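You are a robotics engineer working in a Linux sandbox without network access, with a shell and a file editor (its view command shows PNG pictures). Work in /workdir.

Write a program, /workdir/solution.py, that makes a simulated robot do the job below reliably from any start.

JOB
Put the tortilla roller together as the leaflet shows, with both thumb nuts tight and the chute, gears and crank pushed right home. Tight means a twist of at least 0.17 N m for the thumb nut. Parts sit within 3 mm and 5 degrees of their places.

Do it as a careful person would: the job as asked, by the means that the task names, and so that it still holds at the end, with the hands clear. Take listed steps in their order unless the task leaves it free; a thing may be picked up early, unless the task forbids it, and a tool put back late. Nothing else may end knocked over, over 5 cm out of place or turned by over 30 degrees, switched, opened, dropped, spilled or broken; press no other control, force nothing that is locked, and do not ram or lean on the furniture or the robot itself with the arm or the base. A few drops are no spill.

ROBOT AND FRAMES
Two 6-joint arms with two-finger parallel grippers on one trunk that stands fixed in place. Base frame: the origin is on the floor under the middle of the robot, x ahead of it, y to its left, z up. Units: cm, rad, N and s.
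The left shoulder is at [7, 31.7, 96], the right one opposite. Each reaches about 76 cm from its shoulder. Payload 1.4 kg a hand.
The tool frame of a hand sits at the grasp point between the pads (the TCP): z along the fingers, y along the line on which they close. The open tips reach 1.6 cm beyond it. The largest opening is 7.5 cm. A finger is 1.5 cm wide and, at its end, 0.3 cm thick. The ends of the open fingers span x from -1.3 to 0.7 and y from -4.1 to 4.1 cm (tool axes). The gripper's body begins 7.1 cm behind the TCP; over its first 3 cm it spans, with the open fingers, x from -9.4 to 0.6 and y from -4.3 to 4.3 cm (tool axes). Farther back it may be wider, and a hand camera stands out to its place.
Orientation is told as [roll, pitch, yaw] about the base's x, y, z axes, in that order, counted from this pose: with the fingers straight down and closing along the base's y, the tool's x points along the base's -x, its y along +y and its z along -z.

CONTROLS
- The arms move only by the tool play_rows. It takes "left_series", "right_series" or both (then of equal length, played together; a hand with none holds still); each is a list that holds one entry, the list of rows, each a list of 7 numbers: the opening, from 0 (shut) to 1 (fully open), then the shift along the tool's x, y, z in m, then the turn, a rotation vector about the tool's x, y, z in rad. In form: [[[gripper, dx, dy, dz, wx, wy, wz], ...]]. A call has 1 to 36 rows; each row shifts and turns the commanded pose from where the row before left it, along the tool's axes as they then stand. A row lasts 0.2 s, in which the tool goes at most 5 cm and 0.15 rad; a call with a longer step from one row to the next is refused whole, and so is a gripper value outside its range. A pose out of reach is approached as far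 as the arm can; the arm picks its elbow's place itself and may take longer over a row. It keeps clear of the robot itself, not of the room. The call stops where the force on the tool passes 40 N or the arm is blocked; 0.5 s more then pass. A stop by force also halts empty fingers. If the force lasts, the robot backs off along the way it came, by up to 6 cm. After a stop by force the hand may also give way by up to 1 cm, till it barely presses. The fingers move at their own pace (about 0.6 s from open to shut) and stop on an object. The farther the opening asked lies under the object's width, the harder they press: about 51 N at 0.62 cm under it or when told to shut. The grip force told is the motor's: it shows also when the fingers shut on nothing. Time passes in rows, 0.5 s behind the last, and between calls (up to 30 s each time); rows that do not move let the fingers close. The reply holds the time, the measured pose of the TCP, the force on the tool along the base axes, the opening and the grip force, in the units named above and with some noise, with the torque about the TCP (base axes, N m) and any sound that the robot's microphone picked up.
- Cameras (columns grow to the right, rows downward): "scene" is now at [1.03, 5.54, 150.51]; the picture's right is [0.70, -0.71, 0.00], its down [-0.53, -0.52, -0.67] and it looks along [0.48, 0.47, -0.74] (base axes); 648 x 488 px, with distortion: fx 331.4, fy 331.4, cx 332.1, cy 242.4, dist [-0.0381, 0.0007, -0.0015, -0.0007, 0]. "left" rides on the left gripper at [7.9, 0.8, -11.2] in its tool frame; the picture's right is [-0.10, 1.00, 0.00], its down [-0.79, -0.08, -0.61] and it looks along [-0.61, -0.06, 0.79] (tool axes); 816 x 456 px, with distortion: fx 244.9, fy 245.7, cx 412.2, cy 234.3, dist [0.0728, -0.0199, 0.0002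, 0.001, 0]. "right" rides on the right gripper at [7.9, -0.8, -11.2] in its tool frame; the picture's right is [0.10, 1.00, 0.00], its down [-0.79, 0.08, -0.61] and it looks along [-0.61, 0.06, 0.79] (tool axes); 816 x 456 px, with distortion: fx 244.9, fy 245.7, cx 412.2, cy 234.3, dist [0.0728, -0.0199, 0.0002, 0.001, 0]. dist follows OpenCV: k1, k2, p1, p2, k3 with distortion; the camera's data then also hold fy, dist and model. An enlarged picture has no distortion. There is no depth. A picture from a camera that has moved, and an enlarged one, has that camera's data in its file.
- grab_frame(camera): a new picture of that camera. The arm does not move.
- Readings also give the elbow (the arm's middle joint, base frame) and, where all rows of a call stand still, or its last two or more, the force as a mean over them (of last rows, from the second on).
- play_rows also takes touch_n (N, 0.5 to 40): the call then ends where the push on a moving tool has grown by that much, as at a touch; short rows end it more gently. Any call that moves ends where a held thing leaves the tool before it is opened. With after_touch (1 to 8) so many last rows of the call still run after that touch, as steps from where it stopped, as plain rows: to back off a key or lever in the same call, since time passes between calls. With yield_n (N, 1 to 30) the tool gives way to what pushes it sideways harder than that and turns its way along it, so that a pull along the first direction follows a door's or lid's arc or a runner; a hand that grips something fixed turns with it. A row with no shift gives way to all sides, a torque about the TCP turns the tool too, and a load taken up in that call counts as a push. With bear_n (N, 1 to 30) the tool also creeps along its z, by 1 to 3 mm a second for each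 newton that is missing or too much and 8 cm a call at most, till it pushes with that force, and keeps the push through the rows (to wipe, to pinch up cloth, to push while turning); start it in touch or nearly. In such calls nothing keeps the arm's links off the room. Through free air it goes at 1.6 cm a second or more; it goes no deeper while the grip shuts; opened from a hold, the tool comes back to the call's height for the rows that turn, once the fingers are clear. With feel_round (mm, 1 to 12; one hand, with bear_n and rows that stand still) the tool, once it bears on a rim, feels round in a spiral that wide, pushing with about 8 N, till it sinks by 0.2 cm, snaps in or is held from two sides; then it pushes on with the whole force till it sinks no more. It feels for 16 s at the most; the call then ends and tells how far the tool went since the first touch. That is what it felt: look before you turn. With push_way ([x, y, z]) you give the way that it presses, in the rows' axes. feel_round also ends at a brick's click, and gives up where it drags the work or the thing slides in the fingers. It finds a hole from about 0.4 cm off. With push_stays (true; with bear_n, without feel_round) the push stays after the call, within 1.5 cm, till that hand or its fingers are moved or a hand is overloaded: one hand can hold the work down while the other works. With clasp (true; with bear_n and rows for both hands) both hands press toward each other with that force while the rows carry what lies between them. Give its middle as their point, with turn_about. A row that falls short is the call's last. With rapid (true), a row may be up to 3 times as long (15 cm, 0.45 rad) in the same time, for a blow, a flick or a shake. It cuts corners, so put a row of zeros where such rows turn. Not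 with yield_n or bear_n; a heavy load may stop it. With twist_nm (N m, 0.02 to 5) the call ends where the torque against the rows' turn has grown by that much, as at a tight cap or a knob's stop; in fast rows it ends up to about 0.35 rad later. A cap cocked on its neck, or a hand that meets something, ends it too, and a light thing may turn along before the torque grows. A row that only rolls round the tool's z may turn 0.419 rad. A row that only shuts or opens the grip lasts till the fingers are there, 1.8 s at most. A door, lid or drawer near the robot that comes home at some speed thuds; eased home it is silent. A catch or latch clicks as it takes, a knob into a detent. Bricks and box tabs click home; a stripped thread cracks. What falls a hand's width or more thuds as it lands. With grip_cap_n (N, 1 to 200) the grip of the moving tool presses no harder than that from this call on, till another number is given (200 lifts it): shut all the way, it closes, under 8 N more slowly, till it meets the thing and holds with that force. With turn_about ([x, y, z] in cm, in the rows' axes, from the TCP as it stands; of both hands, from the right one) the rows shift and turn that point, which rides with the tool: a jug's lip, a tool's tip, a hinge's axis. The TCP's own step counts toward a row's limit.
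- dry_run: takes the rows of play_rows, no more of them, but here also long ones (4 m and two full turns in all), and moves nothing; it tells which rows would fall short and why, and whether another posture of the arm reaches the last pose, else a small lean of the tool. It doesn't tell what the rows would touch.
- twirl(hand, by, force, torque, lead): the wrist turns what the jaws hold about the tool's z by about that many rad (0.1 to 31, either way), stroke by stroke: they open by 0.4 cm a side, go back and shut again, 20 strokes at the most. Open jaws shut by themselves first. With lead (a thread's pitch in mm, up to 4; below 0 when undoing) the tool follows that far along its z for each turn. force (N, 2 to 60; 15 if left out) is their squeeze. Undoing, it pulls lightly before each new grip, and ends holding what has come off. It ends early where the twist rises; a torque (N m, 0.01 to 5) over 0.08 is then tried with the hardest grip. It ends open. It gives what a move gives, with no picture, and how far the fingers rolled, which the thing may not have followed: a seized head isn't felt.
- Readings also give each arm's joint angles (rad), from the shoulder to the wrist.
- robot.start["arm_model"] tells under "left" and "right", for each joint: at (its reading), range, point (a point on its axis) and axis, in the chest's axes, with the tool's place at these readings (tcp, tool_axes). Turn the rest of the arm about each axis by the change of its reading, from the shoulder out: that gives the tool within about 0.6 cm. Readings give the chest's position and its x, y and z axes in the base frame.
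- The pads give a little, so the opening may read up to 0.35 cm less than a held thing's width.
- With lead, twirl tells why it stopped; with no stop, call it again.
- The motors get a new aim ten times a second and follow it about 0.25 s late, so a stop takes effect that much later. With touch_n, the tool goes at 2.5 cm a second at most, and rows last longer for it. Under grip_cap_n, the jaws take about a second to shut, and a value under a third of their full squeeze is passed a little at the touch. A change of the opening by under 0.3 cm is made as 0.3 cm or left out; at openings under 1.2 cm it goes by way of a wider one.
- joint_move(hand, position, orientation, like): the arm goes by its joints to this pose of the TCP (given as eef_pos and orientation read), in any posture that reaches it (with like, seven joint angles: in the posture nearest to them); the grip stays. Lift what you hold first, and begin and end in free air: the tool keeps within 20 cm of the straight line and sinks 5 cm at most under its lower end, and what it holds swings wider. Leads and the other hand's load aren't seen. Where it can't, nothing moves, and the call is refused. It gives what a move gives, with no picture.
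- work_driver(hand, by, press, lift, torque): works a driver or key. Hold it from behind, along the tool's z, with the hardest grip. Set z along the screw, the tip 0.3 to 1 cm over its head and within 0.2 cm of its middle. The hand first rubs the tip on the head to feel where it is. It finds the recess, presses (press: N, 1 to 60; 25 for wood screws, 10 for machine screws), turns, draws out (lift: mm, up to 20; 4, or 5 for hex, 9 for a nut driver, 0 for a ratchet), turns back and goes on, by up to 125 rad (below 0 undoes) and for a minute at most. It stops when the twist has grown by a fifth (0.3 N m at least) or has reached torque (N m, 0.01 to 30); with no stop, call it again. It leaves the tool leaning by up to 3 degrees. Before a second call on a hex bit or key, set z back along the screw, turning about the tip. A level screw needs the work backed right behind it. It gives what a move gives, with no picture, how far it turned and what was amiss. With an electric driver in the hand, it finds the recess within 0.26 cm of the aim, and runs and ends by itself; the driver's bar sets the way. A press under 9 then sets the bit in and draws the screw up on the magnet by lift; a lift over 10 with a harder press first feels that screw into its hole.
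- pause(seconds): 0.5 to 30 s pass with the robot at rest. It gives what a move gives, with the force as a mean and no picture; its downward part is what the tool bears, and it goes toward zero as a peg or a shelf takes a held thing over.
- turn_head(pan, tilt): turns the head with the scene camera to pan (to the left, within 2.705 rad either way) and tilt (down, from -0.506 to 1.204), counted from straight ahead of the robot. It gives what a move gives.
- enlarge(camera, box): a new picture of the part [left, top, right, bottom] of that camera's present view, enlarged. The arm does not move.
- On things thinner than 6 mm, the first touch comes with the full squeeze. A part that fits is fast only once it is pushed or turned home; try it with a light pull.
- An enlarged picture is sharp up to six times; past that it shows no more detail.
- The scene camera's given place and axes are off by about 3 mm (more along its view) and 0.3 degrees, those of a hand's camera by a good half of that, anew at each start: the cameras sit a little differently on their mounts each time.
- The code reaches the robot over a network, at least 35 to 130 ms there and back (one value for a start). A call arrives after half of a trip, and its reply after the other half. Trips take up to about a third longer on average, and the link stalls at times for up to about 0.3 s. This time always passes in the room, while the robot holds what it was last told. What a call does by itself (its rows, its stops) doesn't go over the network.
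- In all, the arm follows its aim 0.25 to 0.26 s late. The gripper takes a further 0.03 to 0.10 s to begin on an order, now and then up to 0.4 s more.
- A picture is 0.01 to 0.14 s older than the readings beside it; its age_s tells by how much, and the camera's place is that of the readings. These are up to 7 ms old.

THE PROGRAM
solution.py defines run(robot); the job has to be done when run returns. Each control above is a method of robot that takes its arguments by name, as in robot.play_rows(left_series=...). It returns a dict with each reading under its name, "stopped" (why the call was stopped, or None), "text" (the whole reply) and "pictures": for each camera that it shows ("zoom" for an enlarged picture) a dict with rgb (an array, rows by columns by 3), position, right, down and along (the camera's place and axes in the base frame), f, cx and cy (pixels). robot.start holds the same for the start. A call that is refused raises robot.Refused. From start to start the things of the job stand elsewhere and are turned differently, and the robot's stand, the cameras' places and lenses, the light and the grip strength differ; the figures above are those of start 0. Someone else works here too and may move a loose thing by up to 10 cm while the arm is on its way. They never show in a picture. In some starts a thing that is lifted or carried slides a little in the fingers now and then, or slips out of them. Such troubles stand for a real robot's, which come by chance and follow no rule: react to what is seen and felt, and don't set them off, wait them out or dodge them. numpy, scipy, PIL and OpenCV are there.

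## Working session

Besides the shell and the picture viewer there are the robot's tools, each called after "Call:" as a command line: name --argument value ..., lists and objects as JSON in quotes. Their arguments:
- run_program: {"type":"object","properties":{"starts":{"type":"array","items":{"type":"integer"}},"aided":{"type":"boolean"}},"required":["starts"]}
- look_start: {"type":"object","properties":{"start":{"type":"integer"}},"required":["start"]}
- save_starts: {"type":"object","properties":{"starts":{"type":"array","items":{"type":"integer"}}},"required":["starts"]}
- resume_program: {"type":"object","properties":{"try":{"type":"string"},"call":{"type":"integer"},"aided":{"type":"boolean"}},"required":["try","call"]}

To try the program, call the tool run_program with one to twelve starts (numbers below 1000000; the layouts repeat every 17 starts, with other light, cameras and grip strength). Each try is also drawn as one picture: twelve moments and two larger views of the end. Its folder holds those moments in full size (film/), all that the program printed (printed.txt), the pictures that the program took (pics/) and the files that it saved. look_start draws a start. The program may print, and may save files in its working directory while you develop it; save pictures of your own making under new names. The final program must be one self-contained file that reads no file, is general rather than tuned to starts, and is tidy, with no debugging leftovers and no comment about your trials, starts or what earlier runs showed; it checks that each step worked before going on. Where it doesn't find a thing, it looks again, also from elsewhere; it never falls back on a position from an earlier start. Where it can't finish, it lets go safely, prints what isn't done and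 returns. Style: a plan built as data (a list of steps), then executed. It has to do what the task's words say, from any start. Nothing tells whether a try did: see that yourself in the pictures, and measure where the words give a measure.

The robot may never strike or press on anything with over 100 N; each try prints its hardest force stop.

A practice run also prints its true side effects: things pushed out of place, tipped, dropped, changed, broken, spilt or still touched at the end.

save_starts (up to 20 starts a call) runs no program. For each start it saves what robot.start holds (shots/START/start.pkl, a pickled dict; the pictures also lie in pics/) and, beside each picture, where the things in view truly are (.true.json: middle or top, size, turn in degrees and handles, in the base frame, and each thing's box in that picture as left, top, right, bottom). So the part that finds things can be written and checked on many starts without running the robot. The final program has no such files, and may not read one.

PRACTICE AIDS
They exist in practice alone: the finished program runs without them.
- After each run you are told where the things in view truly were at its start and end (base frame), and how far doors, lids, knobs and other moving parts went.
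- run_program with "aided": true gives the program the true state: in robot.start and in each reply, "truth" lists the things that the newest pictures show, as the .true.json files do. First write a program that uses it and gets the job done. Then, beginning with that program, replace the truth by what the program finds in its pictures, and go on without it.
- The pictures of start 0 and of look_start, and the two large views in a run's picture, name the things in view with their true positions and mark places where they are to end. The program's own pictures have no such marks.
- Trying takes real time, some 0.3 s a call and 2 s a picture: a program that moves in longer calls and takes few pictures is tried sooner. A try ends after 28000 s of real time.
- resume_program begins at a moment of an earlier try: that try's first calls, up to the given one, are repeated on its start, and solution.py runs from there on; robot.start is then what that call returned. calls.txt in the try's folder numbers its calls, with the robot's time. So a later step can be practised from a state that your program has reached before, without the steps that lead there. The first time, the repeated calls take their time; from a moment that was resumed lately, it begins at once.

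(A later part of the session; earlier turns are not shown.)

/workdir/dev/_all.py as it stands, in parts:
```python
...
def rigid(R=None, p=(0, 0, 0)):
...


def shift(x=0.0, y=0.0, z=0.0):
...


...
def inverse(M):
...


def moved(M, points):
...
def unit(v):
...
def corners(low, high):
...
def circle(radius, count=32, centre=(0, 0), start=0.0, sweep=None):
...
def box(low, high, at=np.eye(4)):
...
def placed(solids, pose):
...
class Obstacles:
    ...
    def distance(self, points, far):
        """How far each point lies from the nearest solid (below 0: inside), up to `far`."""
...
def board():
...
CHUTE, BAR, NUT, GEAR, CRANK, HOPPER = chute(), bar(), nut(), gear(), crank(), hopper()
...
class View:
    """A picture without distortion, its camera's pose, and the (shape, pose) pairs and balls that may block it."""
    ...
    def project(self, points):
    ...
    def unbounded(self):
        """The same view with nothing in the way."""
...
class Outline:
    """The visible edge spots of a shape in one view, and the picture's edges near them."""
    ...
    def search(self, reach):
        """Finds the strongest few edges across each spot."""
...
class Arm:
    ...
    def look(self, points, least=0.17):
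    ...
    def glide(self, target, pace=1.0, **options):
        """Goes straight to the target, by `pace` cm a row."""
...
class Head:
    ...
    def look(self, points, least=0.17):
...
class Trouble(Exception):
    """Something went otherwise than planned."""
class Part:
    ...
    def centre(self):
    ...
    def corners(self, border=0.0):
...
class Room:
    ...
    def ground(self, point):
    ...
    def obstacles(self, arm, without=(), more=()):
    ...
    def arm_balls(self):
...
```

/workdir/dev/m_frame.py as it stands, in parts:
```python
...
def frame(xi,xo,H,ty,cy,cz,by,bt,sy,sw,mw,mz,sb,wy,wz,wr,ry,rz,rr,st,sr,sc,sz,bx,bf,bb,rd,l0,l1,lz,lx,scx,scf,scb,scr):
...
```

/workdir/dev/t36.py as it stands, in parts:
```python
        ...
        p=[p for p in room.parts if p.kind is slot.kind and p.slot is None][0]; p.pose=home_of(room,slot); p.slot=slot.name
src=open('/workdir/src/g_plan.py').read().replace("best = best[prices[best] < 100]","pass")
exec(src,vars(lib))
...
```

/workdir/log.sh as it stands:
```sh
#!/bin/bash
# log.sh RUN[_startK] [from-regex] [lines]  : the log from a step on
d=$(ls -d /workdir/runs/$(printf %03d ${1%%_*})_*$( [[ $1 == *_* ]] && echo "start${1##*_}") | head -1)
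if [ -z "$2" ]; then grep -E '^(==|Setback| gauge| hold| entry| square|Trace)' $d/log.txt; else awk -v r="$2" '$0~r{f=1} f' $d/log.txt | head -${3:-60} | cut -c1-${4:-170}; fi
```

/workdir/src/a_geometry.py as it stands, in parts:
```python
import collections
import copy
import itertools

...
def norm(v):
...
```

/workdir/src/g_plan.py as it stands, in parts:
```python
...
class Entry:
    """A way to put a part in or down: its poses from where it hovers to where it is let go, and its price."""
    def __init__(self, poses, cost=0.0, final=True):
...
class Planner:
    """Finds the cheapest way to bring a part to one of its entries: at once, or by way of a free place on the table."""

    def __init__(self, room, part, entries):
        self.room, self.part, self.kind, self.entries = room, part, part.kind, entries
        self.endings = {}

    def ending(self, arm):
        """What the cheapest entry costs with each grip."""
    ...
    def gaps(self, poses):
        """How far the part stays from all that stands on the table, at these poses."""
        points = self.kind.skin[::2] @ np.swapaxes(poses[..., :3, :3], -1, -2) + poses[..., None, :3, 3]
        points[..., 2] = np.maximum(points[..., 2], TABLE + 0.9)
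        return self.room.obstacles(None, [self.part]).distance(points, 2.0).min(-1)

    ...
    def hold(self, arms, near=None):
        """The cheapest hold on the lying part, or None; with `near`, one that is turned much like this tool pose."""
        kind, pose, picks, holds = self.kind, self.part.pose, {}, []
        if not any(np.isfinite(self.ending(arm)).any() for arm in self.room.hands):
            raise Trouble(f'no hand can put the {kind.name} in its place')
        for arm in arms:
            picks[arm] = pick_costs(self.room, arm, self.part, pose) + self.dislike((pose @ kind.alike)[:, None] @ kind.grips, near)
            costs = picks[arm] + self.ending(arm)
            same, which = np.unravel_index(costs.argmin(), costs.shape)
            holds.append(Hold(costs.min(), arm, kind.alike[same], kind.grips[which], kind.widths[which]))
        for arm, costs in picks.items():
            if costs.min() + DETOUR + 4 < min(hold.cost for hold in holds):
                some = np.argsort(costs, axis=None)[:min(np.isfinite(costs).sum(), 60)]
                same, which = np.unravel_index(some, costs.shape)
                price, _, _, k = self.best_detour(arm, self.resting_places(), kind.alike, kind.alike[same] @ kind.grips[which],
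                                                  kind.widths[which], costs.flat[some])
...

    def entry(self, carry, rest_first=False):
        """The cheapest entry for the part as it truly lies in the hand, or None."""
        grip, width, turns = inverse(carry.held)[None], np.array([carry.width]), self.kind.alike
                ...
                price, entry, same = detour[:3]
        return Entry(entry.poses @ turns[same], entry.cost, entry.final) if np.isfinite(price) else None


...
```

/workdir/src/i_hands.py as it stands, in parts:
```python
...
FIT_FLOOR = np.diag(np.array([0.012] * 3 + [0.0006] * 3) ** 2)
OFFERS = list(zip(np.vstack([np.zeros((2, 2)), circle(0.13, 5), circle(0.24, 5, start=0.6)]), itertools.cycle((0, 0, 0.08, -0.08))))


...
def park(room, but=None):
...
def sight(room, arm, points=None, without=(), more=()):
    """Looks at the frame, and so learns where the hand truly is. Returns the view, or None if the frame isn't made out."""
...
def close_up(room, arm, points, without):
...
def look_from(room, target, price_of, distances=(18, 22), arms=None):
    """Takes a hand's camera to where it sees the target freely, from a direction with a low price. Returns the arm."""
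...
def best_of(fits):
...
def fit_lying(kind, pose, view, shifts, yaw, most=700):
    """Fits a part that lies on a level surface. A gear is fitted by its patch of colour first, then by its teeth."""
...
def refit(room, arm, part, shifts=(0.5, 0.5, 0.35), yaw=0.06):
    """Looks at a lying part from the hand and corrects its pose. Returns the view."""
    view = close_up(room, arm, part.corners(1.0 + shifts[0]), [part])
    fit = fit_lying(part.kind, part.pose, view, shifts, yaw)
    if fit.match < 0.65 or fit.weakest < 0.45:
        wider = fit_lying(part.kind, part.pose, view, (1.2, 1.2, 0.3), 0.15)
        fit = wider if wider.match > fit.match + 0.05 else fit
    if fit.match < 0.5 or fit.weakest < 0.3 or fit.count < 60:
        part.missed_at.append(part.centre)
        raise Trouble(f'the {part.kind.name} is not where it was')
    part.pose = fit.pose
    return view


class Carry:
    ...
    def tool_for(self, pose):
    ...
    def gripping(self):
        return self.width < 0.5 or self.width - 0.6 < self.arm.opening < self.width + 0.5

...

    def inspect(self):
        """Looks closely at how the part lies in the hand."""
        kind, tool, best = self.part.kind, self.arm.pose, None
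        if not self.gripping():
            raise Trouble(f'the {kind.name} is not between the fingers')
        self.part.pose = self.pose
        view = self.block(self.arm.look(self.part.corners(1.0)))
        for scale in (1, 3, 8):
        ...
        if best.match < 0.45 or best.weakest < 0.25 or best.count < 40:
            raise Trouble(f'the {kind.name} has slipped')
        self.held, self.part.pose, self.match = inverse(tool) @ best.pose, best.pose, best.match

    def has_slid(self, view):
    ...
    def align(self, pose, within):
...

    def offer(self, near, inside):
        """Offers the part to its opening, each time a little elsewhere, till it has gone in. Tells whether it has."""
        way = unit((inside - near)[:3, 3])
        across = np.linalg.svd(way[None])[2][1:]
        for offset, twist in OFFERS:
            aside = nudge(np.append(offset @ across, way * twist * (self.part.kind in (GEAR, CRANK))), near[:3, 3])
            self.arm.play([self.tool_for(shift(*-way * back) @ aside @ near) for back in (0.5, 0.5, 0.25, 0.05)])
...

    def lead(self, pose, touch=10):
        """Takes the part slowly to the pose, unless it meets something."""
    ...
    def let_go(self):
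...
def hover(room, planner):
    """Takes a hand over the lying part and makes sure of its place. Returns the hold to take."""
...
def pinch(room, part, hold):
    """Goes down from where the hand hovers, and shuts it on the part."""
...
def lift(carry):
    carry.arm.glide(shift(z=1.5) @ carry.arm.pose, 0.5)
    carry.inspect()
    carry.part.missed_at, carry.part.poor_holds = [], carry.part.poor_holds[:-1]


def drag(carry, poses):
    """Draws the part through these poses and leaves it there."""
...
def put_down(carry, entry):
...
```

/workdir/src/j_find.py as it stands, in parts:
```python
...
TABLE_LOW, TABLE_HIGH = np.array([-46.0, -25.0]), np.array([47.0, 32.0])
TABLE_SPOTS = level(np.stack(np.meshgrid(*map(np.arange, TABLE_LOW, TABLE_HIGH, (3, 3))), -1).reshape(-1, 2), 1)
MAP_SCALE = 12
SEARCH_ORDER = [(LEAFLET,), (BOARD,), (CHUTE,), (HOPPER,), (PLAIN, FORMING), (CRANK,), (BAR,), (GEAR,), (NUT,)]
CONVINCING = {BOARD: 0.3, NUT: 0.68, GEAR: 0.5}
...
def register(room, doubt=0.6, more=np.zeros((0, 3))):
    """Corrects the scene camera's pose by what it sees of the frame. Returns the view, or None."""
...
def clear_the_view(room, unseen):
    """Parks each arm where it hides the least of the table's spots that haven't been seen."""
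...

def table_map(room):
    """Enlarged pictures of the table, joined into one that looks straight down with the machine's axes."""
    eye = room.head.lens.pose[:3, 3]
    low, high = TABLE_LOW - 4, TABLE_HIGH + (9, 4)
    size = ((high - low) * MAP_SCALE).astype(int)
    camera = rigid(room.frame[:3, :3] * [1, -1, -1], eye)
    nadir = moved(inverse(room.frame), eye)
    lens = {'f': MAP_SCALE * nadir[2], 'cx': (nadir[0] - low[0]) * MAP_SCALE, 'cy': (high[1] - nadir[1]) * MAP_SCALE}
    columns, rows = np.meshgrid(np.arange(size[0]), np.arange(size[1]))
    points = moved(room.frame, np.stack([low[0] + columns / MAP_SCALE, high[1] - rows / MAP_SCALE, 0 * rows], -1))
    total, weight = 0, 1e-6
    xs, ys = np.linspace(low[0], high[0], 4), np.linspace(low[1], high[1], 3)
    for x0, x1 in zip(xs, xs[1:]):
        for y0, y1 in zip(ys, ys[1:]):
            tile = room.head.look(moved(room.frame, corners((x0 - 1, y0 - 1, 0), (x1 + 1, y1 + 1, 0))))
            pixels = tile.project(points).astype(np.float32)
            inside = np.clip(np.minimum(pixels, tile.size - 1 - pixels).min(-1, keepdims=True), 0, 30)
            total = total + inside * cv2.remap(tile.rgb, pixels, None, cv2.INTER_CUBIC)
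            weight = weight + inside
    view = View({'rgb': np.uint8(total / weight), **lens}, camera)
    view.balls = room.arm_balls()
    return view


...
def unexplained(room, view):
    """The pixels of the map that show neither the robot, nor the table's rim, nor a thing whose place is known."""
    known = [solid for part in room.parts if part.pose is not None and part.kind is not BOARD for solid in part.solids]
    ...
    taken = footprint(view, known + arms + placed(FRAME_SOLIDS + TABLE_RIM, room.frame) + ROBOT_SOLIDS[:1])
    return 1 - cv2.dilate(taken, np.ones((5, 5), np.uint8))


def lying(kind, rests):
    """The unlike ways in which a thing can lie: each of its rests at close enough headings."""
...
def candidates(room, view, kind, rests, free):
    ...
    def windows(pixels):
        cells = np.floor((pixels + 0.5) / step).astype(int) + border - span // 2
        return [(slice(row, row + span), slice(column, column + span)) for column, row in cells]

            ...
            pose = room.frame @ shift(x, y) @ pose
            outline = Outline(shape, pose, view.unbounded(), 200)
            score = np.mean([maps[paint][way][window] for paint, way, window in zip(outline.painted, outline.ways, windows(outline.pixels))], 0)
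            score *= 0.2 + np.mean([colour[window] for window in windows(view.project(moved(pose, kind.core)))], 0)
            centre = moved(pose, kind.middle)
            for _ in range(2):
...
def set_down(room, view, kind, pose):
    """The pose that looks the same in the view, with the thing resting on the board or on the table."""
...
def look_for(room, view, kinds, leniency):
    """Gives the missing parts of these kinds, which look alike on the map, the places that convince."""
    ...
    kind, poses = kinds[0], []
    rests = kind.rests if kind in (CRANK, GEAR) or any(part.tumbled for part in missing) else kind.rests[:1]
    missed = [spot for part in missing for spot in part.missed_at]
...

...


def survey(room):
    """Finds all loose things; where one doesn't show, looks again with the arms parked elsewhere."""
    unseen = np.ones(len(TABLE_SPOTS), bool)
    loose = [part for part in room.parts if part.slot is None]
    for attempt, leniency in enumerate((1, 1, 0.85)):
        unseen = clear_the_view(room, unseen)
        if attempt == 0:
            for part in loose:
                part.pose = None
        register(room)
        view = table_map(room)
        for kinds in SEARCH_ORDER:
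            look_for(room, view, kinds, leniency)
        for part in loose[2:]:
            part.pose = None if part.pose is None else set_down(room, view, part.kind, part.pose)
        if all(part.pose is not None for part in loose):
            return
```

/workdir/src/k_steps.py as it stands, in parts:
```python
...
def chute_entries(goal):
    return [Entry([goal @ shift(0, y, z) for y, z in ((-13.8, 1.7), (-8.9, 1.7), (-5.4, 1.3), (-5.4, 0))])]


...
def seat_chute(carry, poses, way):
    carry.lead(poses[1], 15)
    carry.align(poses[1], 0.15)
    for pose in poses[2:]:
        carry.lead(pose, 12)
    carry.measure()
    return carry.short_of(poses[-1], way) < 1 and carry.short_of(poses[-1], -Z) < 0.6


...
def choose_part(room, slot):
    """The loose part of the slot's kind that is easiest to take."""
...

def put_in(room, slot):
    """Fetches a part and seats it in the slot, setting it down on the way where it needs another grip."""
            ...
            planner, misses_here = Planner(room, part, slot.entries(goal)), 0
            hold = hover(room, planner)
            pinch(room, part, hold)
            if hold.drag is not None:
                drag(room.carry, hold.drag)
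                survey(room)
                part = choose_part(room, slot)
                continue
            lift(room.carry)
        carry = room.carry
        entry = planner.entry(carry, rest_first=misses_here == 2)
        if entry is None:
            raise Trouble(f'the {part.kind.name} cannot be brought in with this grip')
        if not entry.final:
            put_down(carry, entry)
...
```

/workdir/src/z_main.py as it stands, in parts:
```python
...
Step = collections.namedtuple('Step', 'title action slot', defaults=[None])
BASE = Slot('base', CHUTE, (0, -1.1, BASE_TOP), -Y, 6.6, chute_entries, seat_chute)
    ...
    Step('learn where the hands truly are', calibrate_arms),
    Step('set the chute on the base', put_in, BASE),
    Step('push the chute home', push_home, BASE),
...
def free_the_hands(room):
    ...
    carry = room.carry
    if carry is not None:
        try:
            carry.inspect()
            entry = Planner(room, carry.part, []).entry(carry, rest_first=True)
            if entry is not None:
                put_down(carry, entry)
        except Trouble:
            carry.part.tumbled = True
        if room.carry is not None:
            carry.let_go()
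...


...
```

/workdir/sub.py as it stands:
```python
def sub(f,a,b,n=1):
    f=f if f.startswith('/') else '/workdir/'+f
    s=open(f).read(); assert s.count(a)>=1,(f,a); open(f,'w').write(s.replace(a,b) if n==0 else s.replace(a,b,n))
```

```bash
cd /workdir; ./log.sh 40_7 "set the chute" 75 | grep -v 'NOTE' | cut -c1-150 | grep -v "fit#.*frame" | head -60; ./log.sh 40_7 "entry final=True cost=0.0 p=.-7.9 -0.6 14.8" 90 | grep -v 'fit#\|NOTE' | head -24
```

```text
== set the chute on the base (call 31, t=57, real 76)
 hold chute right cost=1.5 w=0.3 p=[24.  -4.3  3.4] z=[ 0.04  0.49 -0.87] y=[-1.    0.07 -0.  ]
   fit#14 chute m=0.79 w=0.72 n=516 d=[ 0.1  -0.02 -0.08] [ 0.2 -0.3  0.1] 0.1s
 hold chute right cost=1.6 w=0.3 p=[24.  -4.2  3.3] z=[ 0.03  0.5  -0.87] y=[-1.    0.07  0.  ]
   fit#15 chute m=0.79 w=0.70 n=517 d=[-0.08 -0.01 -0.07] [-0.1  0.1 -0. ] 0.1s
  grip 0.25
   fit#16 chute m=0.83 w=0.76 n=455 d=[-0.14  0.01 -0.03] [-0.1  0.2 -0. ] 0.1s
 entry final=True cost=0.0 p=[  6.6 -11.    4.5] z=[-0.    0.5  -0.86] y=[-1. -0.  0.]
   fit#18 chute m=0.84 w=0.76 n=454 d=[-0.  0.  0.] [-0.2  0.   0.1] 0.1s
   fit#19 chute m=0.85 w=0.76 n=316 d=[-0.07  0.14 -0.15] [-0.   0.1  0.2] 0.1s
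  at [ -0.03 -14.98   2.63] [-0.2 -0.6  0.5] True
   fit#21 chute m=0.84 w=0.78 n=454 d=[ 0. -0. -0.] [-0.  0. -0.] 0.1s
   fit#22 chute m=0.83 w=0.70 n=314 d=[ 0.03 -0.02  0.  ] [ 0. -0.  0.] 0.0s
  at [  0.13 -14.79   2.79] [ 0.4 -0.2 -0.2] True
   call48 right {'touch_n': 15} p=[35.72, -4.3, 79.38] f=[0.9, 1.7, -1.5] tq=[-0.09, 0.1, -0.01] o=0.25 g=57.8 stopped in row 11 (right hand): the for
  led [  0.55 -14.91   1.64] [-5.8 -1.3  1. ] f=[ 0.9  1.7 -1.5]
   fit#24 chute m=0.83 w=0.78 n=452 d=[-0.02 -0.01  0.02] [ 0.5 -1.2 -0. ] 0.1s
   fit#25 chute m=0.87 w=0.85 n=318 d=[0.17 0.01 0.01] [ 0.1 -0.1 -0.1] 0.1s
  at [  0.52 -14.73   1.83] [-4.5 -0.8  0.8] True
   fit#27 chute m=0.83 w=0.79 n=441 d=[ 0.01  0.01 -0.04] [ 1.3 -5.3  0.1] 0.1s
   fit#28 chute m=0.88 w=0.85 n=326 d=[-0.5   0.29 -0.15] [0.4 0.8 0.7] 0.1s
  at [  0.66 -14.53   1.62] [-4.4  0.   1.8] True
   fit#30 chute m=0.84 w=0.81 n=434 d=[-0.01 -0.   -0.05] [ 1.  -4.4  0.6] 0.1s
   fit#31 chute m=0.86 w=0.82 n=325 d=[-0.39  0.03 -0.19] [-0.   0.6  0.4] 0.1s
  at [  0.73 -14.65   1.75] [-5.2  0.   2.5] True
   call60 right {} p=[35.79, -4.79, 80.71] f=[0.1, 1.4, -1.1] tq=[-0.09, 0.1, 0.01] o=0.25 g=58.7 stopped in row 7 (right hand): the arm was blocked; 
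   call61 right {'touch_n': 12} p=[36.07, -4.73, 80.6] f=[1.7, 0.8, 0.5] tq=[0.09, 0.01, -0.03] o=0.25 g=58.1 stopped in row 7 (right hand): the force
  led [  0.95 -15.49   2.06] [-11.6  -1.8   1.7] f=[1.7 0.8 0.5]
   call62 right {'touch_n': 12} p=[36.18, -4.76, 80.32] f=[0.6, 0.8, 0.2] tq=[0.15, -0.05, -0.01] o=0.25 g=57.8 stopped in row 7 (right hand): the for
  led [  1.   -15.41   1.74] [-12.8  -1.8   1.8] f=[0.6 0.8 0.2]
   fit#33 chute m=0.83 w=0.79 n=424 d=[-0.01 -0.01 -0.05] [-0.7 -7.3  0.4] 0.1s
   fit#34 chute m=0.89 w=0.88 n=321 d=[ 0.4   0.03 -0.01] [ 0.1 -0.5 -0.5] 0.1s
  at [  0.99 -14.67   2.08] [-5.  -2.5  1.6] True
 entry final=False cost=0.7 p=[24.5 -3.2  3.6] z=[ 0.02  0.21 -0.98] y=[-1.    0.01 -0.02]
   fit#35 chute m=0.83 w=0.80 n=408 d=[-0.04 -0.01  0.03] [-1.9 -2.9 -1.1] 0.1s
  let go [17.99  1.24  0.06] [ 0.3 -0.3  0. ]
 hold chute right cost=1.5 w=0.3 p=[24.5 -3.7  3.3] z=[-0.    0.5  -0.87] y=[-1.  0.  0.]
   fit#37 chute m=0.79 w=0.72 n=517 d=[ 0.36  0.07 -0.02] [0.1 0.1 0.1] 0.1s
 hold chute right cost=1.6 w=0.3 p=[24.5 -3.3  3.3] z=[-0.    0.5  -0.87] y=[-1. -0.  0.]
   fit#38 chute m=0.78 w=0.70 n=516 d=[-0.04 -0.05 -0.11] [-0.2  0.1 -0.1] 0.1s
  grip 0.25
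   fit#39 chute m=0.84 w=0.77 n=455 d=[-0.12 -0.    0.02] [-0.   0.1  0.1] 0.1s
 entry final=True cost=0.0 p=[  6.5 -11.    4.5] z=[ 0.    0.5  -0.87] y=[-1.  0.  0.]
   fit#41 chute m=0.84 w=0.79 n=454 d=[-0. -0. -0.] [-0.2  0.  -0.1] 0.1s
   fit#42 chute m=0.83 w=0.71 n=315 d=[ 0.07 -0.03 -0.09] [-0.1 -0.   0. ] 0.1s
  at [  0.23 -14.91   2.72] [ 0.1 -0.7  0.1] True
   fit#44 chute m=0.84 w=0.78 n=455 d=[ 0. -0. -0.] [-0. -0. -0.] 0.1s
   fit#45 chute m=0.84 w=0.73 n=315 d=[0.02 0.   0.  ] [ 0.  -0.  -0.1] 0.0s
  at [ -0.03 -14.8    2.79] [ 0.3 -0.2  0.1] True
  led [  0.07 -10.12   3.07] [-0.2  0.1  0.1] f=[-1.9 -1.1 -0.5]
   fit#47 chute m=0.85 w=0.81 n=454 d=[ 0.   -0.01 -0.  ] [-0.  -0.  -0.1] 0.0s
   fit#48 chute m=0.87 w=0.86 n=309 d=[ 0.04 -0.05  0.  ] [-0.  0.  0.] 0.0s
  at [  0.06 -10.16   3.09] [-0.3  0.2  0.2] True
   fit#50 chute m=0.85 w=0.80 n=453 d=[ 0.   -0.01 -0.  ] [-0.1 -0.  -0.1] 0.1s
   fit#51 chute m=0.88 w=0.86 n=310 d=[-0. -0. -0.] [ 0. -0. -0.] 0.0s
  at [ 0.06 -9.94  2.79] [-0.3 -0.1 -0.2] True
  led [-0.03 -6.47  2.66] [ 0.   0.1 -0.1] f=[-1.6 -1.4 -1.6]
  led [-0.1  -6.44  1.35] [0.1 0.  0.2] f=[-1.  -0.8  2.9]
   fit#53 chute m=0.84 w=0.79 n=444 d=[-0.    0.05  0.06] [1.3 0.1 0.7] 0.0s
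   fit#54 chute m=0.86 w=0.83 n=447 d=[-0.  0.  0.] [1.  0.1 0.4] 0.1s
 entry final=True cost=0.0 p=[-7.9 -0.6 14.8] z=[ 0.09  0.49 -0.87] y=[-0.98  0.17  0.  ]
  at [-7.8   0.09 15.01] [-0.1 -0.1 80.1] True
  at [-7.82 -0.08 14.59] [-0.2  0.4 79.9] True
  at [-7.78 -0.08 13.77] [ 0.1  0.  80.2] True
  at [-7.77  0.11 13.51] [ 0.4 -0.6 80.1] True
  at [-7.89 -0.06 13.59] [-0.4  0.5 79.8] True
  at [-7.8   0.03 13.52] [ 0.2 -0.6 79.9] True
  at [-7.88 -0.07 13.64] [ 0.  -0.1 80. ] True
  at [-7.94  0.04 13.52] [ 0.1 -0.3 80.1] True
  at [-7.94  0.12 13.54] [-0.3  0.9 80.3] True
  at [-7.86  0.12 13.52] [ 0.4 -0.5 79.9] True
  at [-7.69  0.02 13.61] [-0.   0.2 80.1] True
  at [-7.67  0.1  13.52] [ 0.1 -0.2 80.1] True
  at [-7.67 -0.09 13.66] [-0.2 -0.1 79.7] True
  at [-7.73  0.02 13.52] [ 0.3 -0.4 80.2] True
  at [-7.78 -0.11 13.66] [-0.   0.2 79.8] True
  at [-7.85 -0.24 12.94] [-0.5  0.2 79.7] True
  let go [-7.81 -0.21 12.87] [-0.7  0.1 34.5]
 gauge left stud 0.77
== tighten the left thumb nut (call 332, t=448, real 631)
   call344 left {'rapid': True, 'twist_nm': 0.294} p=[54.46, 10.78, 89.59] f=[5.1, -1.5, 3.3] tq=[0.17, 0.14, -0.03] o=2.23 g=58.3 stopped in row 12 (left hand): the torq
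  grip 2.23
   call380 left {'rapid': True, 'twist_nm': 0.294} p=[54.8, 10.86, 88.95] f=[5.3, -1.3, 1.7] tq=[0.11, -0.03, -0.04] o=2.27 g=58.3 stopped in row 14 (left hand): the torq
  grip 2.27
```

```bash
cd /workdir; cat > /tmp/e2.py <<'E'
from sub import sub
# ---- offers
sub('src/i_hands.py','''OFFERS = list(zip(np.vstack([np.zeros((2, 2)), circle(0.13, 5), circle(0.24, 5, start=0.6)]), itertools.cycle((0, 0, 0.08, -0.08))))
''','''# Where to offer a part, time after time: along the line in which its place is least sure, across that, and how twisted.
OFFERS = [(0, 0, 0), (0.16, 0, 0), (-0.16, 0, 0), (0.08, 0.14, 0.08), (0.08, -0.14, -0.08), (0.3, 0, 0), (0, 0, -0.08), (0, 0, 0.08),
          (-0.08, 0.14, 0), (-0.08, -0.14, 0), (0.24, 0.14, 0), (0.24, -0.14, 0), (-0.3, 0, 0)]
''')
sub('src/i_hands.py','''    def offer(self, near, inside):
        """Offers the part to its opening, each time a little elsewhere, till it has gone in. Tells whether it has."""
        way = unit((inside - near)[:3, 3])
        across = np.linalg.svd(way[None])[2][1:]
        for offset, twist in OFFERS:
''','''    def offer(self, near, inside, unsure=None):
        """Offers the part to its opening, each time a little elsewhere, till it has gone in. Tells whether it has."""
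        way = unit((inside - near)[:3, 3])
        sideways = unit(np.cross(way, (self.arm.pose @ self.arm.mount - self.pose)[:3, 3] if unsure is None else unsure))
        across = np.array([np.cross(sideways, way), sideways])
        for *offset, twist in OFFERS:
''')
sub('src/k_steps.py','''((-13.8, 1.7), (-8.9, 1.7), (-5.4, 1.3), (-5.4, 0))])]''','''((-13.9, 1.7), (-13.4, 1.7), (-12.4, 1.7), (-5.4, 1.5), (-5.4, 0))])]''')
sub('src/k_steps.py','''    carry.lead(poses[1], 15)
    carry.align(poses[1], 0.15)
    for pose in poses[2:]:
        carry.lead(pose, 12)
''','''    if not carry.offer(poses[1], poses[2], carry.room.frame[:3, 0]):
        return False
    for pose in poses[3:]:
        carry.lead(pose, 12)
''')
# ---- clearing
sub('src/g_plan.py','''    def __init__(self, room, part, entries):
        self.room, self.part, self.kind, self.entries = room, part, part.kind, entries
        self.endings = {}
''','''    def __init__(self, room, part, entries=(), keep_free=()):
        self.room, self.part, self.kind, self.entries, self.keep_free = room, part, part.kind, entries, keep_free
        self.endings = {}
''')
sub('src/g_plan.py','''self.room.obstacles(None, [self.part]).distance(points, 2.0).min(-1)''','''self.room.obstacles(None, [self.part], self.keep_free).distance(points, 2.0).min(-1)''')
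sub('src/g_plan.py','''        if not any(np.isfinite(self.ending(arm)).any() for arm in self.room.hands):''','''        if self.entries and not any(np.isfinite(self.ending(arm)).any() for arm in self.room.hands):''')
sub('src/z_main.py','Planner(room, carry.part, [])','Planner(room, carry.part)')
sub('src/z_main.py','''    Step('set the chute on the base', put_in, BASE),''','''    Step('clear the way for the chute', clear_the_way),
    Step('set the chute on the base', put_in, BASE),''')
sub('src/k_steps.py','''def put_in(room, slot):''','''def take(room, planner):
    """Lifts the planner's part and returns the carry; or drags it to where it is easier to take, and returns None."""
    hold = hover(room, planner)
    pinch(room, planner.part, hold)
    if hold.drag is None:
        lift(room.carry)
    else:
        drag(room.carry, hold.drag)
        survey(room)
    return room.carry


CHUTE_WAY = [box((-7.1, -14.5, 0), (7.1, -9.5, 9)), box((-7.1, -23, 2.4), (7.1, -9.5, 9))]


def clear_the_way(room):
    """Sets aside the parts that lie where the chute has to pass."""
    way = placed(CHUTE_WAY, room.frame)
    for part in room.parts * 2:
        movable = len(part.kind.grips) and part.kind is not CHUTE and part.pose is not None
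        if movable and Obstacles(way).distance(moved(part.pose, part.kind.skin), 1.0).min() < 0:
            planner = Planner(room, part, keep_free=way)
            if take(room, planner):
                put_down(room.carry, planner.entry(room.carry, rest_first=True))


def put_in(room, slot):''')
sub('src/k_steps.py','''            hold = hover(room, planner)
            pinch(room, part, hold)
            if hold.drag is not None:
                drag(room.carry, hold.drag)
                survey(room)
                part = choose_part(room, slot)
                continue
            lift(room.carry)
        carry = room.carry
        entry = planner.entry(carry, rest_first=misses_here == 2)
        if entry is None:
            raise Trouble(f'the {part.kind.name} cannot be brought in with this grip')
''','''            if not take(room, planner):
                part = choose_part(room, slot)
                continue
        carry = room.carry
        entry = planner.entry(carry, rest_first=misses_here == 2)
''')
sub('src/g_plan.py','''"""The cheapest entry for the part as it truly lies in the hand, or None."""''','''"""The cheapest entry for the part as it truly lies in the hand."""''')
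sub('src/g_plan.py','''        return Entry(entry.poses @ turns[same], entry.cost, entry.final) if np.isfinite(price) else None
''','''        if np.isinf(price):
            raise Trouble(f'the {self.kind.name} can be brought nowhere with this grip')
        return Entry(entry.poses @ turns[same], entry.cost, entry.final)
''')
sub('src/z_main.py','''            entry = Planner(room, carry.part).entry(carry, rest_first=True)
            if entry is not None:
                put_down(carry, entry)
        except Trouble:
            carry.part.tumbled = True
        if room.carry is not None:
            carry.let_go()
''','''            put_down(carry, Planner(room, carry.part).entry(carry, rest_first=True))
        except Trouble:
            carry.part.tumbled = True
            carry.let_go()
''')
E
python /tmp/e2.py; grep -n "def lying" -A 10 src/j_find.py | head -3; cat dev/lib.py | head -30
```

```text
120:def lying(kind, rests):
121-    """The unlike ways in which a thing can lie: each of its rests at close enough headings."""
122-    for rest in rests:
import glob,sys,os
_src=''.join(open(f).read() for f in sorted(glob.glob('/workdir/src/[a-z]_*.py')))
exec(compile(_src,'/workdir/dev/_all.py','exec'))
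open('/workdir/dev/_all.py','w').write(_src)
import pickle,time
sys.path.insert(0,'/workdir')
from tile import tile
def load(n): return pickle.load(open(glob.glob(f'/workdir/runs/{int(n):03d}_*/log.pkl')[0],'rb'))
np.set_printoptions(precision=3,suppress=True,linewidth=170)
def draw(view,things,s=1,txt='',im=None,most=3000):
    if im is None:
        im=(255*(view.rgb[:,:,::-1]/255.)**0.8).astype(np.uint8)
        im=cv2.resize(im,None,fx=s,fy=s,interpolation=cv2.INTER_CUBIC)
    for sh,P in things:
        o=Outline(sh,P,view,most)
        if len(o.points)==0: continue
        o.search(3); _,sure=o.pull(np.zeros(len(o.points)),0.8)
        for p,u in zip(o.pixels,sure):
            cv2.circle(im,tuple(np.round(((p+.5)*s-.5)*8).astype(int)),4,(255,0,0) if u>.5 else (0,0,255),-1,cv2.LINE_AA,3)
    cv2.putText(im,txt,(5,18),0,.55,(255,0,255),2)
    return im
def show(ims,cols=2,w=None,name='v'): tile(ims,f'/workdir/pics/{name}.png',cols,w)
def ortho(view,P,origin,u,v,ur,vr,s=50):
    us=np.arange(ur[0],ur[1],1/s); vs=np.arange(vr[1],vr[0],-1/s)
    pts=np.array(origin)+us[None,:,None]*np.array(u)+vs[:,None,None]*np.array(v)
    im=cv2.remap(view.rgb[:,:,::-1],np.float32(view.project(moved(P,pts))),None,cv2.INTER_CUBIC)
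    im=np.clip((im.astype(float)-20)*1.25,0,255).astype(np.uint8)
    for a in range(int(np.ceil(ur[0])),int(ur[1])+1):
        cv2.putText(im,str(a),(int((a-ur[0])*s)-5,12),0,.4,(255,0,255),1)
        for b in range(int(np.ceil(vr[0])),int(vr[1])+1): cv2.circle(im,(int((a-ur[0])*s),int((vr[1]-b)*s)),2,(0,0,255),-1)
```

```bash
cd /workdir; grep -h -A6 "hold hopper" runs/03[4-9]*/log.txt | grep grip; cat > /tmp/e3.py <<'E'
from sub import sub
sub('src/i_hands.py','''        return self.width < 0.5 or self.width - 0.6 < self.arm.opening < self.width + 0.5''','''        return max(self.width - 0.6, 0.1) < self.arm.opening < self.width + 0.5''')
sub('src/i_hands.py','''    def inspect(self):
        """Looks closely at how the part lies in the hand."""
        kind, tool, best = self.part.kind, self.arm.pose, None
        if not self.gripping():
            raise Trouble(f'the {kind.name} is not between the fingers')
        self.part.pose = self.pose
''','''    def made_out(self):
        """Looks closely at how the part lies in the hand, and tells whether it was found there."""
        kind, tool, best = self.part.kind, self.arm.pose, None
        self.part.pose = self.pose
''')
sub('src/i_hands.py','''            raise Trouble(f'the {kind.name} has slipped')
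        self.held, self.part.pose, self.match = inverse(tool) @ best.pose, best.pose, best.match
''','''            return False
        self.held, self.part.pose, self.match = inverse(tool) @ best.pose, best.pose, best.match
        return True

    def inspect(self):
        if not (self.gripping() and self.made_out()):
            self.part.tumbled = True
            raise Trouble(f'the {self.part.kind.name} has slipped')
''')
sub('src/i_hands.py','''    carry.inspect()
    carry.arm.glide(carry.tool_for(entry.poses[-1]), 0.6)
    carry.let_go()
''','''    carry.part.tumbled |= not carry.made_out()
    carry.lead(entry.poses[-1], 12)
    carry.let_go()
''')
sub('src/z_main.py','''    if carry is not None:
        try:
            carry.inspect()
            put_down(carry, Planner(room, carry.part).entry(carry, rest_first=True))
        except Trouble:
            carry.part.tumbled = True
            carry.let_go()
    park(room)
''','''    if carry is not None and carry.arm.opening > 0.1:
        put_down(carry, Planner(room, carry.part).entry(carry, rest_first=True))
    elif carry is not None:
        carry.let_go()
    park(room)
''')
# ---- refit tries the other ways of lying
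sub('src/i_hands.py','''    view = close_up(room, arm, part.corners(1.0 + shifts[0]), [part])
    fit = fit_lying(part.kind, part.pose, view, shifts, yaw)
    if fit.match < 0.65 or fit.weakest < 0.45:
        wider = fit_lying(part.kind, part.pose, view, (1.2, 1.2, 0.3), 0.15)
        fit = wider if wider.match > fit.match + 0.05 else fit
    if fit.match < 0.5 or fit.weakest < 0.3 or fit.count < 60:
        part.missed_at.append(part.centre)
        raise Trouble(f'the {part.kind.name} is not where it was')
''','''    kind, view = part.kind, close_up(room, arm, part.corners(1.0 + shifts[0]), [part])
    fit = fit_lying(kind, part.pose, view, shifts, yaw)
    if fit.match < 0.65 or fit.weakest < 0.45:
        wider = fit_lying(kind, part.pose, view, (1.2, 1.2, 0.3), 0.15)
        fit = wider if wider.match > fit.match + 0.05 else fit
    if fit.match < 0.5 and part.tumbled:
        spot = shift(*part.centre[:2], room.ground(part.centre))
        other = best_of(fit_lying(kind, spot @ pose, view, (0.8, 0.8, 0.15), 0.1, 280) for pose in lying(kind, kind.rests))
        fit = other if other.match > 0.6 else fit
    if fit.match < 0.5 or fit.weakest < 0.3 or fit.count < 60:
        part.tumbled = True
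        part.missed_at.append(part.centre)
        raise Trouble(f'the {kind.name} is not where it was')
''')
# ---- survey
sub('src/j_find.py','''def table_map(room):
    """Enlarged pictures of the table, joined into one that looks straight down with the machine's axes."""
    eye = room.head.lens.pose[:3, 3]
    low, high = TABLE_LOW - 4, TABLE_HIGH + (9, 4)
    size = ((high - low) * MAP_SCALE).astype(int)
    camera = rigid(room.frame[:3, :3] * [1, -1, -1], eye)
    nadir = moved(inverse(room.frame), eye)
    lens = {'f': MAP_SCALE * nadir[2], 'cx': (nadir[0] - low[0]) * MAP_SCALE, 'cy': (high[1] - nadir[1]) * MAP_SCALE}
    columns, rows = np.meshgrid(np.arange(size[0]), np.arange(size[1]))
    points = moved(room.frame, np.stack([low[0] + columns / MAP_SCALE, high[1] - rows / MAP_SCALE, 0 * rows], -1))
    total, weight = 0, 1e-6
    xs, ys = np.linspace(low[0], high[0], 4), np.linspace(low[1], high[1], 3)
    for x0, x1 in zip(xs, xs[1:]):
        for y0, y1 in zip(ys, ys[1:]):
            tile = room.head.look(moved(room.frame, corners((x0 - 1, y0 - 1, 0), (x1 + 1, y1 + 1, 0))))
            pixels = tile.project(points).astype(np.float32)
            inside = np.clip(np.minimum(pixels, tile.size - 1 - pixels).min(-1, keepdims=True), 0, 30)
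            total = total + inside * cv2.remap(tile.rgb, pixels, None, cv2.INTER_CUBIC)
            weight = weight + inside
    view = View({'rgb': np.uint8(total / weight), **lens}, camera)
    view.balls = room.arm_balls()
    return view
''','''def table_map(room, tiles):
    """Views from one place, joined into one that looks straight down on the table with the machine's axes."""
    eye = tiles[0].pose[:3, 3]
    nadir = moved(inverse(room.frame), eye)
    lens = {'f': MAP_SCALE * nadir[2], 'cx': (nadir[0] - MAP_LOW[0]) * MAP_SCALE, 'cy': (MAP_HIGH[1] - nadir[1]) * MAP_SCALE}
    columns, rows = np.meshgrid(*map(np.arange, (MAP_HIGH - MAP_LOW) * MAP_SCALE))
    points = moved(room.frame, np.stack([MAP_LOW[0] + columns / MAP_SCALE, MAP_HIGH[1] - rows / MAP_SCALE, 0 * rows], -1))
    total, weight = 0, 1e-6
    for tile in tiles:
        pixels = np.clip(tile.project(points), -9, 9999).astype(np.float32)
        inside = np.clip(np.minimum(pixels, tile.size - 1 - pixels).min(-1, keepdims=True), 0, 30)
        total, weight = total + inside * cv2.remap(tile.rgb, pixels, None, cv2.INTER_CUBIC), weight + inside
    return View({'rgb': np.uint8(total / weight), **lens}, rigid(room.frame[:3, :3] * [1, -1, -1], eye))


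def map_from_head(room):
    register(room)
    xs, ys = np.linspace(MAP_LOW[0], MAP_HIGH[0], 4), np.linspace(MAP_LOW[1], MAP_HIGH[1], 3)
    view = table_map(room, [room.head.look(moved(room.frame, corners((x0 - 1, y0 - 1, 0), (x1 + 1, y1 + 1, 0))))
                            for x0, x1 in zip(xs, xs[1:]) for y0, y1 in zip(ys, ys[1:])])
    view.balls = room.arm_balls()
    return view


def map_from_hand(room, spot):
    """A map of the table round this spot, as a hand's camera sees it from as steeply above as it gets."""
    arm = look_from(room, moved(room.frame, spot), lambda ways: -8 * ways[:, 2], (30, 36))
    sight(room, arm)
    view = table_map(room, [arm.look(moved(room.frame, spot + corners((-14, -14, 0), (14, 14, 0))))])
    view.balls = np.zeros((0, 3)), np.zeros(0)
    return view
''')
sub('src/j_find.py','''MAP_SCALE = 12
''','''MAP_LOW, MAP_HIGH, MAP_SCALE = TABLE_LOW - 4, TABLE_HIGH + (9, 4), 12
HIDING_SPOTS = np.array([(x, y, 0) for y in (14, -10) for x in (0, -24, 24)])
''')
sub('src/j_find.py','''    """The pixels of the map that show neither the robot, nor the table's rim, nor a thing whose place is known."""''','''    """The pixels of the map that show something, but not the robot, the table's rim or a thing whose place is known."""''')
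sub('src/j_find.py','''    return 1 - cv2.dilate(taken, np.ones((5, 5), np.uint8))''','''    return 1 - cv2.dilate(taken | ~view.rgb.any(2), np.ones((5, 5), np.uint8))''')
sub('src/j_find.py','''    rests = kind.rests if kind in (CRANK, GEAR) or any(part.tumbled for part in missing) else kind.rests[:1]''','''    rests = kind.rests if kind in (CRANK, GEAR) or leniency < 1 or any(part.tumbled for part in missing) else kind.rests[:1]''')
sub('src/j_find.py','''def survey(room):
    """Finds all loose things; where one doesn't show, looks again with the arms parked elsewhere."""
    unseen = np.ones(len(TABLE_SPOTS), bool)
    loose = [part for part in room.parts if part.slot is None]
    for attempt, leniency in enumerate((1, 1, 0.85)):
        unseen = clear_the_view(room, unseen)
        if attempt == 0:
            for part in loose:
                part.pose = None
        register(room)
        view = table_map(room)
        for kinds in SEARCH_ORDER:
            look_for(room, view, kinds, leniency)
        for part in loose[2:]:
            part.pose = None if part.pose is None else set_down(room, view, part.kind, part.pose)
        if all(part.pose is not None for part in loose):
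            return
''','''def search(room, view, leniency=1.0):
    """Looks on this map for all that is missing. Tells whether all parts are found by now."""
    missing = [part for part in room.parts if part.pose is None and len(part.kind.grips)]
    for kinds in SEARCH_ORDER:
        look_for(room, view, kinds, leniency)
    for part in missing:
        part.pose = None if part.pose is None else set_down(room, view, part.kind, part.pose)
    return all(part.pose is not None for part in missing)


def survey(room):
    """Finds all loose things. Where one doesn't show, looks again with the arms parked elsewhere, and then from the hands."""
    unseen = clear_the_view(room, np.ones(len(TABLE_SPOTS), bool))
    for part in room.parts:
        part.pose = part.pose if part.slot else None
    if search(room, map_from_head(room)) and room.board.pose is not None:
        return
    clear_the_view(room, unseen)
    if search(room, map_from_head(room), 0.9) or not room.hands:
        return
    for spot in HIDING_SPOTS:
        if search(room, map_from_hand(room, spot), 0.95):
            return
''')
E
python /tmp/e3.py; cd dev; python -c "
from run import *
print('ok')"; grep -n "table_map\|look_for" *.py | grep -v _all | head
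```

```text
  grip 0.23
ok
full.py:34:wrap_fn(lib,'look_for',after=lambda r,room,view,kinds,l: cv2.imwrite(f'map{CALLS[0]}.jpg',draw(view.unbounded(),room.sights(),most=500)) if kinds[0] is NUT else 0)
x13.py:6:    v=table_map(room); cv2.imwrite('map.png',v.rgb[:,:,::-1]); v.smooth=v.tones=None
```

```bash
cd /workdir; cat > /tmp/e4.py <<'E'
from sub import sub
sub('src/j_find.py','''        cells = np.floor((pixels + 0.5) / step).astype(int) + border - span // 2
''','''        cells = np.floor((np.clip(pixels, -500, view.size + 500) + 0.5) / step).astype(int) + border - span // 2
''')
sub('src/j_find.py','''            outline = Outline(shape, pose, view.unbounded(), 200)
''','''            outline = Outline(shape, pose, view.unbounded(), 200)
            if len(outline.points) < 10:
                continue
''')
sub('src/j_find.py','''        if search(room, map_from_hand(room, spot), 0.95):
            return
''','''        with contextlib.suppress(Trouble):
            if search(room, map_from_hand(room, spot), 0.95):
                return
''')
sub('src/a_geometry.py','import collections\n','import collections\nimport contextlib\n')
E
python /tmp/e4.py; cat > dev/x_hand.py <<'E'
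keep={p:p.pose for p in room.parts}
for spot in HIDING_SPOTS:
    for p in room.parts[2:]: p.pose=keep[p]
    try:
        v=map_from_hand(room,spot)
    except Trouble as e:
        print(spot,e); continue
    for p in room.parts[2:]:
        if p.kind in (NUT,BAR,GEAR,CRANK): p.pose=None
    t=time.process_time(); search(room,v,0.95)
    print('SPOT',spot,'eye',moved(inverse(room.frame),v.pose[:3,3]).round(0),round(time.process_time()-t),[(p.kind.name,moved(inverse(room.frame),p.centre).round(1).tolist(), round(min(norm(p.centre-moved(keep[q],q.kind.middle)) for q in keep if q.kind is p.kind),1)) for p in room.parts if p.kind in (NUT,BAR,GEAR,CRANK) and p.pose is not None])
for p in room.parts[2:]: p.pose=keep[p]
E
echo '{"setbacks":4,"verb":0,"test":"x_hand.py"}' > dev/opt.json
```

```text
(no output)
```

Call:
resume_program --try "040_start2" --call 31

```text
start 2: the program ran to its end; ended at 153 s after 25 calls; force stops 0; side effects: none; picture: runs/041_start2/film.png
truly, at the start (base frame, cm): tortilla chute middle [53.6, -9.5, 76.9], turned 94.0 degrees; plain roller middle [65.6, 35.8, 76.0], turned -77.0 degrees; forming roller middle [43.8, 34.6, 76.8], turned -84.0 degrees; bearing bar middle [41.7, -3.7, 75.0], turned -5.0 degrees; bearing bar middle [44.9, -33.2, 75.0], turned -145.0 degrees; roller gear middle [35.8, 50.7, 76.1], turned 1.0 degrees; roller gear middle [35.5, 39.8, 76.8], turned -19.0 degrees; roller crank middle [38.2, -17.8, 75.1], turned -98.0 degrees; dough hopper middle [65.8, -27.7, 77.9], turned 169.0 degrees; thumb nut middle [39.8, 18.6, 74.8], turned 95.0 degrees; thumb nut middle [40.8, 5.1, 74.8], turned 139.0 degrees; drying board middle [43.5, 34.8, 74.7], turned -84.0 degrees
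truly, at the end (base frame, cm): tortilla chute middle [53.6, -9.5, 76.9], turned 94.0 degrees; plain roller middle [65.6, 35.8, 76.0], turned -77.0 degrees; forming roller middle [43.8, 34.6, 76.8], turned -84.0 degrees; bearing bar middle [41.7, -3.7, 75.0], turned -5.0 degrees; bearing bar middle [44.9, -33.2, 75.0], turned -145.0 degrees; roller gear middle [35.8, 50.7, 76.1], turned 1.0 degrees; roller gear middle [35.5, 39.8, 76.8], turned -19.0 degrees; roller crank middle [38.2, -17.8, 75.1], turned -98.0 degrees; dough hopper middle [65.8, -27.7, 77.9], turned 169.0 degrees; thumb nut middle [39.8, 18.6, 74.8], turned 95.0 degrees; thumb nut middle [40.8, 5.1, 74.8], turned 139.0 degrees; drying board middle [43.5, 34.8, 74.7], turned -84.0 degrees
time 55.7 /workdir/runs/040_start2/snap_55.6.pkl
resumed from /workdir/runs/040_start2/snap_55.6.pkl
== end (call 53, t=140, real 160)
undone 18
```

```bash
cd /workdir; grep -v 'NOTE' runs/041_start2/log.txt | cut -c1-330; python tile.py pics/v.png 2 640 runs/041_start2/map*.jpg
```

```text
   fit#1 frame m=0.77 w=0.77 n=743 d=[-0.2   0.1  -0.16] [-0.1  0.5  0.3] 0.1s
SPOT [ 0 14  0] eye [20.  4. 28.] 8 []
   fit#2 frame m=0.79 w=0.77 n=251 d=[-0.32  0.07 -0.2 ] [-0.   0.5 -0.3] 0.1s
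SPOT [-24  14   0] eye [-35.   1.  32.] 9 [('nut', [-33.3, -2.1, 1.9], 26.0)]
   fit#3 frame m=0.74 w=0.70 n=345 d=[-0.18  0.05 -0.01] [0.  0.3 0.4] 0.1s
SPOT [24 14  0] eye [39.  4. 31.] 8 []
   fit#4 frame m=0.75 w=0.73 n=1045 d=[-0.03 -0.23 -0.07] [ 0.1  0.4 -0.1] 0.1s
SPOT [  0 -10   0] eye [11. -7. 28.] 9 [('bar', [11.7, -12.8, 1.0], 0.0), ('nut', [2.9, -13.7, 0.8], 0.0), ('nut', [-10.6, -14.7, 0.8], 0.0)]
   fit#5 frame m=0.74 w=0.69 n=756 d=[-0.19  0.12 -0.47] [0.8 0.5 0. ] 0.1s
SPOT [-24 -10   0] eye [-17. -18.  28.] 9 [('gear', [-31.8, -18.9, 2.8], 0.0)]
   fit#6 frame m=0.76 w=0.76 n=441 d=[-0.14  0.06 -0.12] [0.1 0.5 0.2] 0.1s
SPOT [ 24 -10   0] eye [ 37. -12.  34.] 9 [('crank', [25.9, -16.4, 1.1], 0.1), ('bar', [11.7, -12.9, 1.0], 0.1), ('nut', [38.5, -9.5, 1.1], 35.9)]
== end (call 53, t=140, real 160)
{'play_rows': 65, 'n_play_rows': 11, 'enlarge': 13, 'n_enlarge': 13, 'grab_frame': 1, 'n_grab_frame': 1} cpu 54
```

View /workdir/pics/v.png

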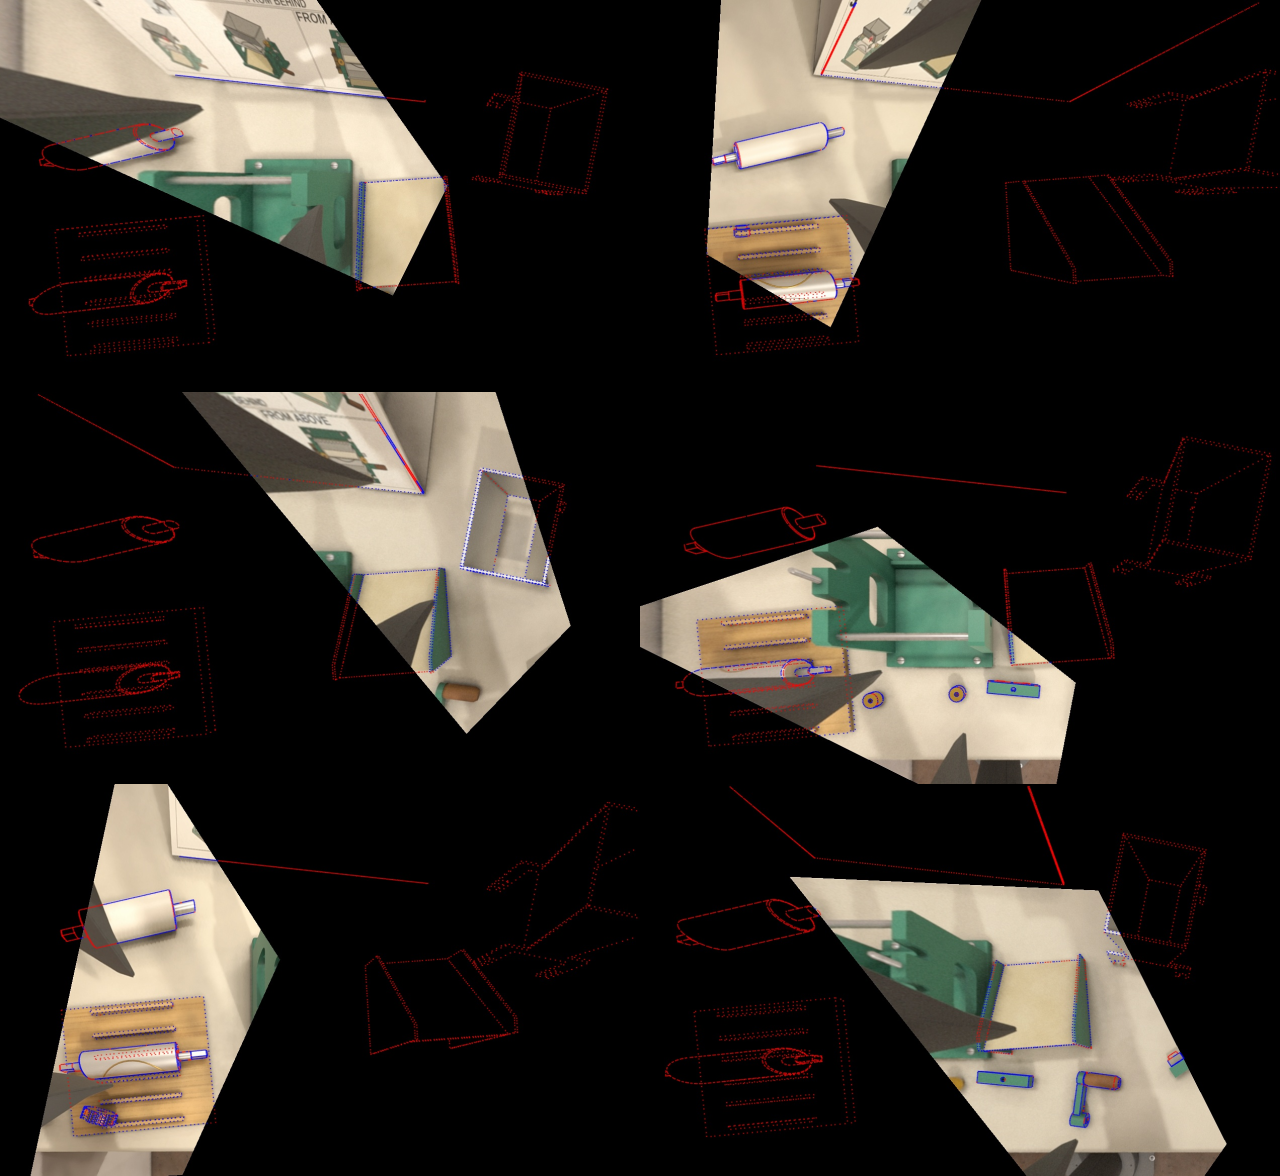

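```bash
cd /workdir; cat > /tmp/e5.py <<'E'
from sub import sub
sub('src/j_find.py',''' or leniency < 1 or any''',''' or any''')
sub('src/j_find.py','''        part.pose = None if part.pose is None else set_down(room, view, part.kind, part.pose)
    return''','''        if part.pose is None:
            part.tumbled = True
        else:
            part.pose = set_down(room, view, part.kind, part.pose)
    return''')
sub('src/j_find.py','map_from_hand(room, spot), 0.95)','map_from_hand(room, spot), 1.1)')
sub('src/j_find.py','corners((-14, -14, 0), (14, 14, 0))','corners((-18, -18, 0), (18, 18, 0))')
E
python /tmp/e5.py; echo '{"setbacks":3,"verb":0}' > dev/opt.json; nproc; free -g
```

```text
2
               total        used        free      shared  buff/cache   available
Mem:               3           0           3           0           0           3
Swap:              0           0           0
```

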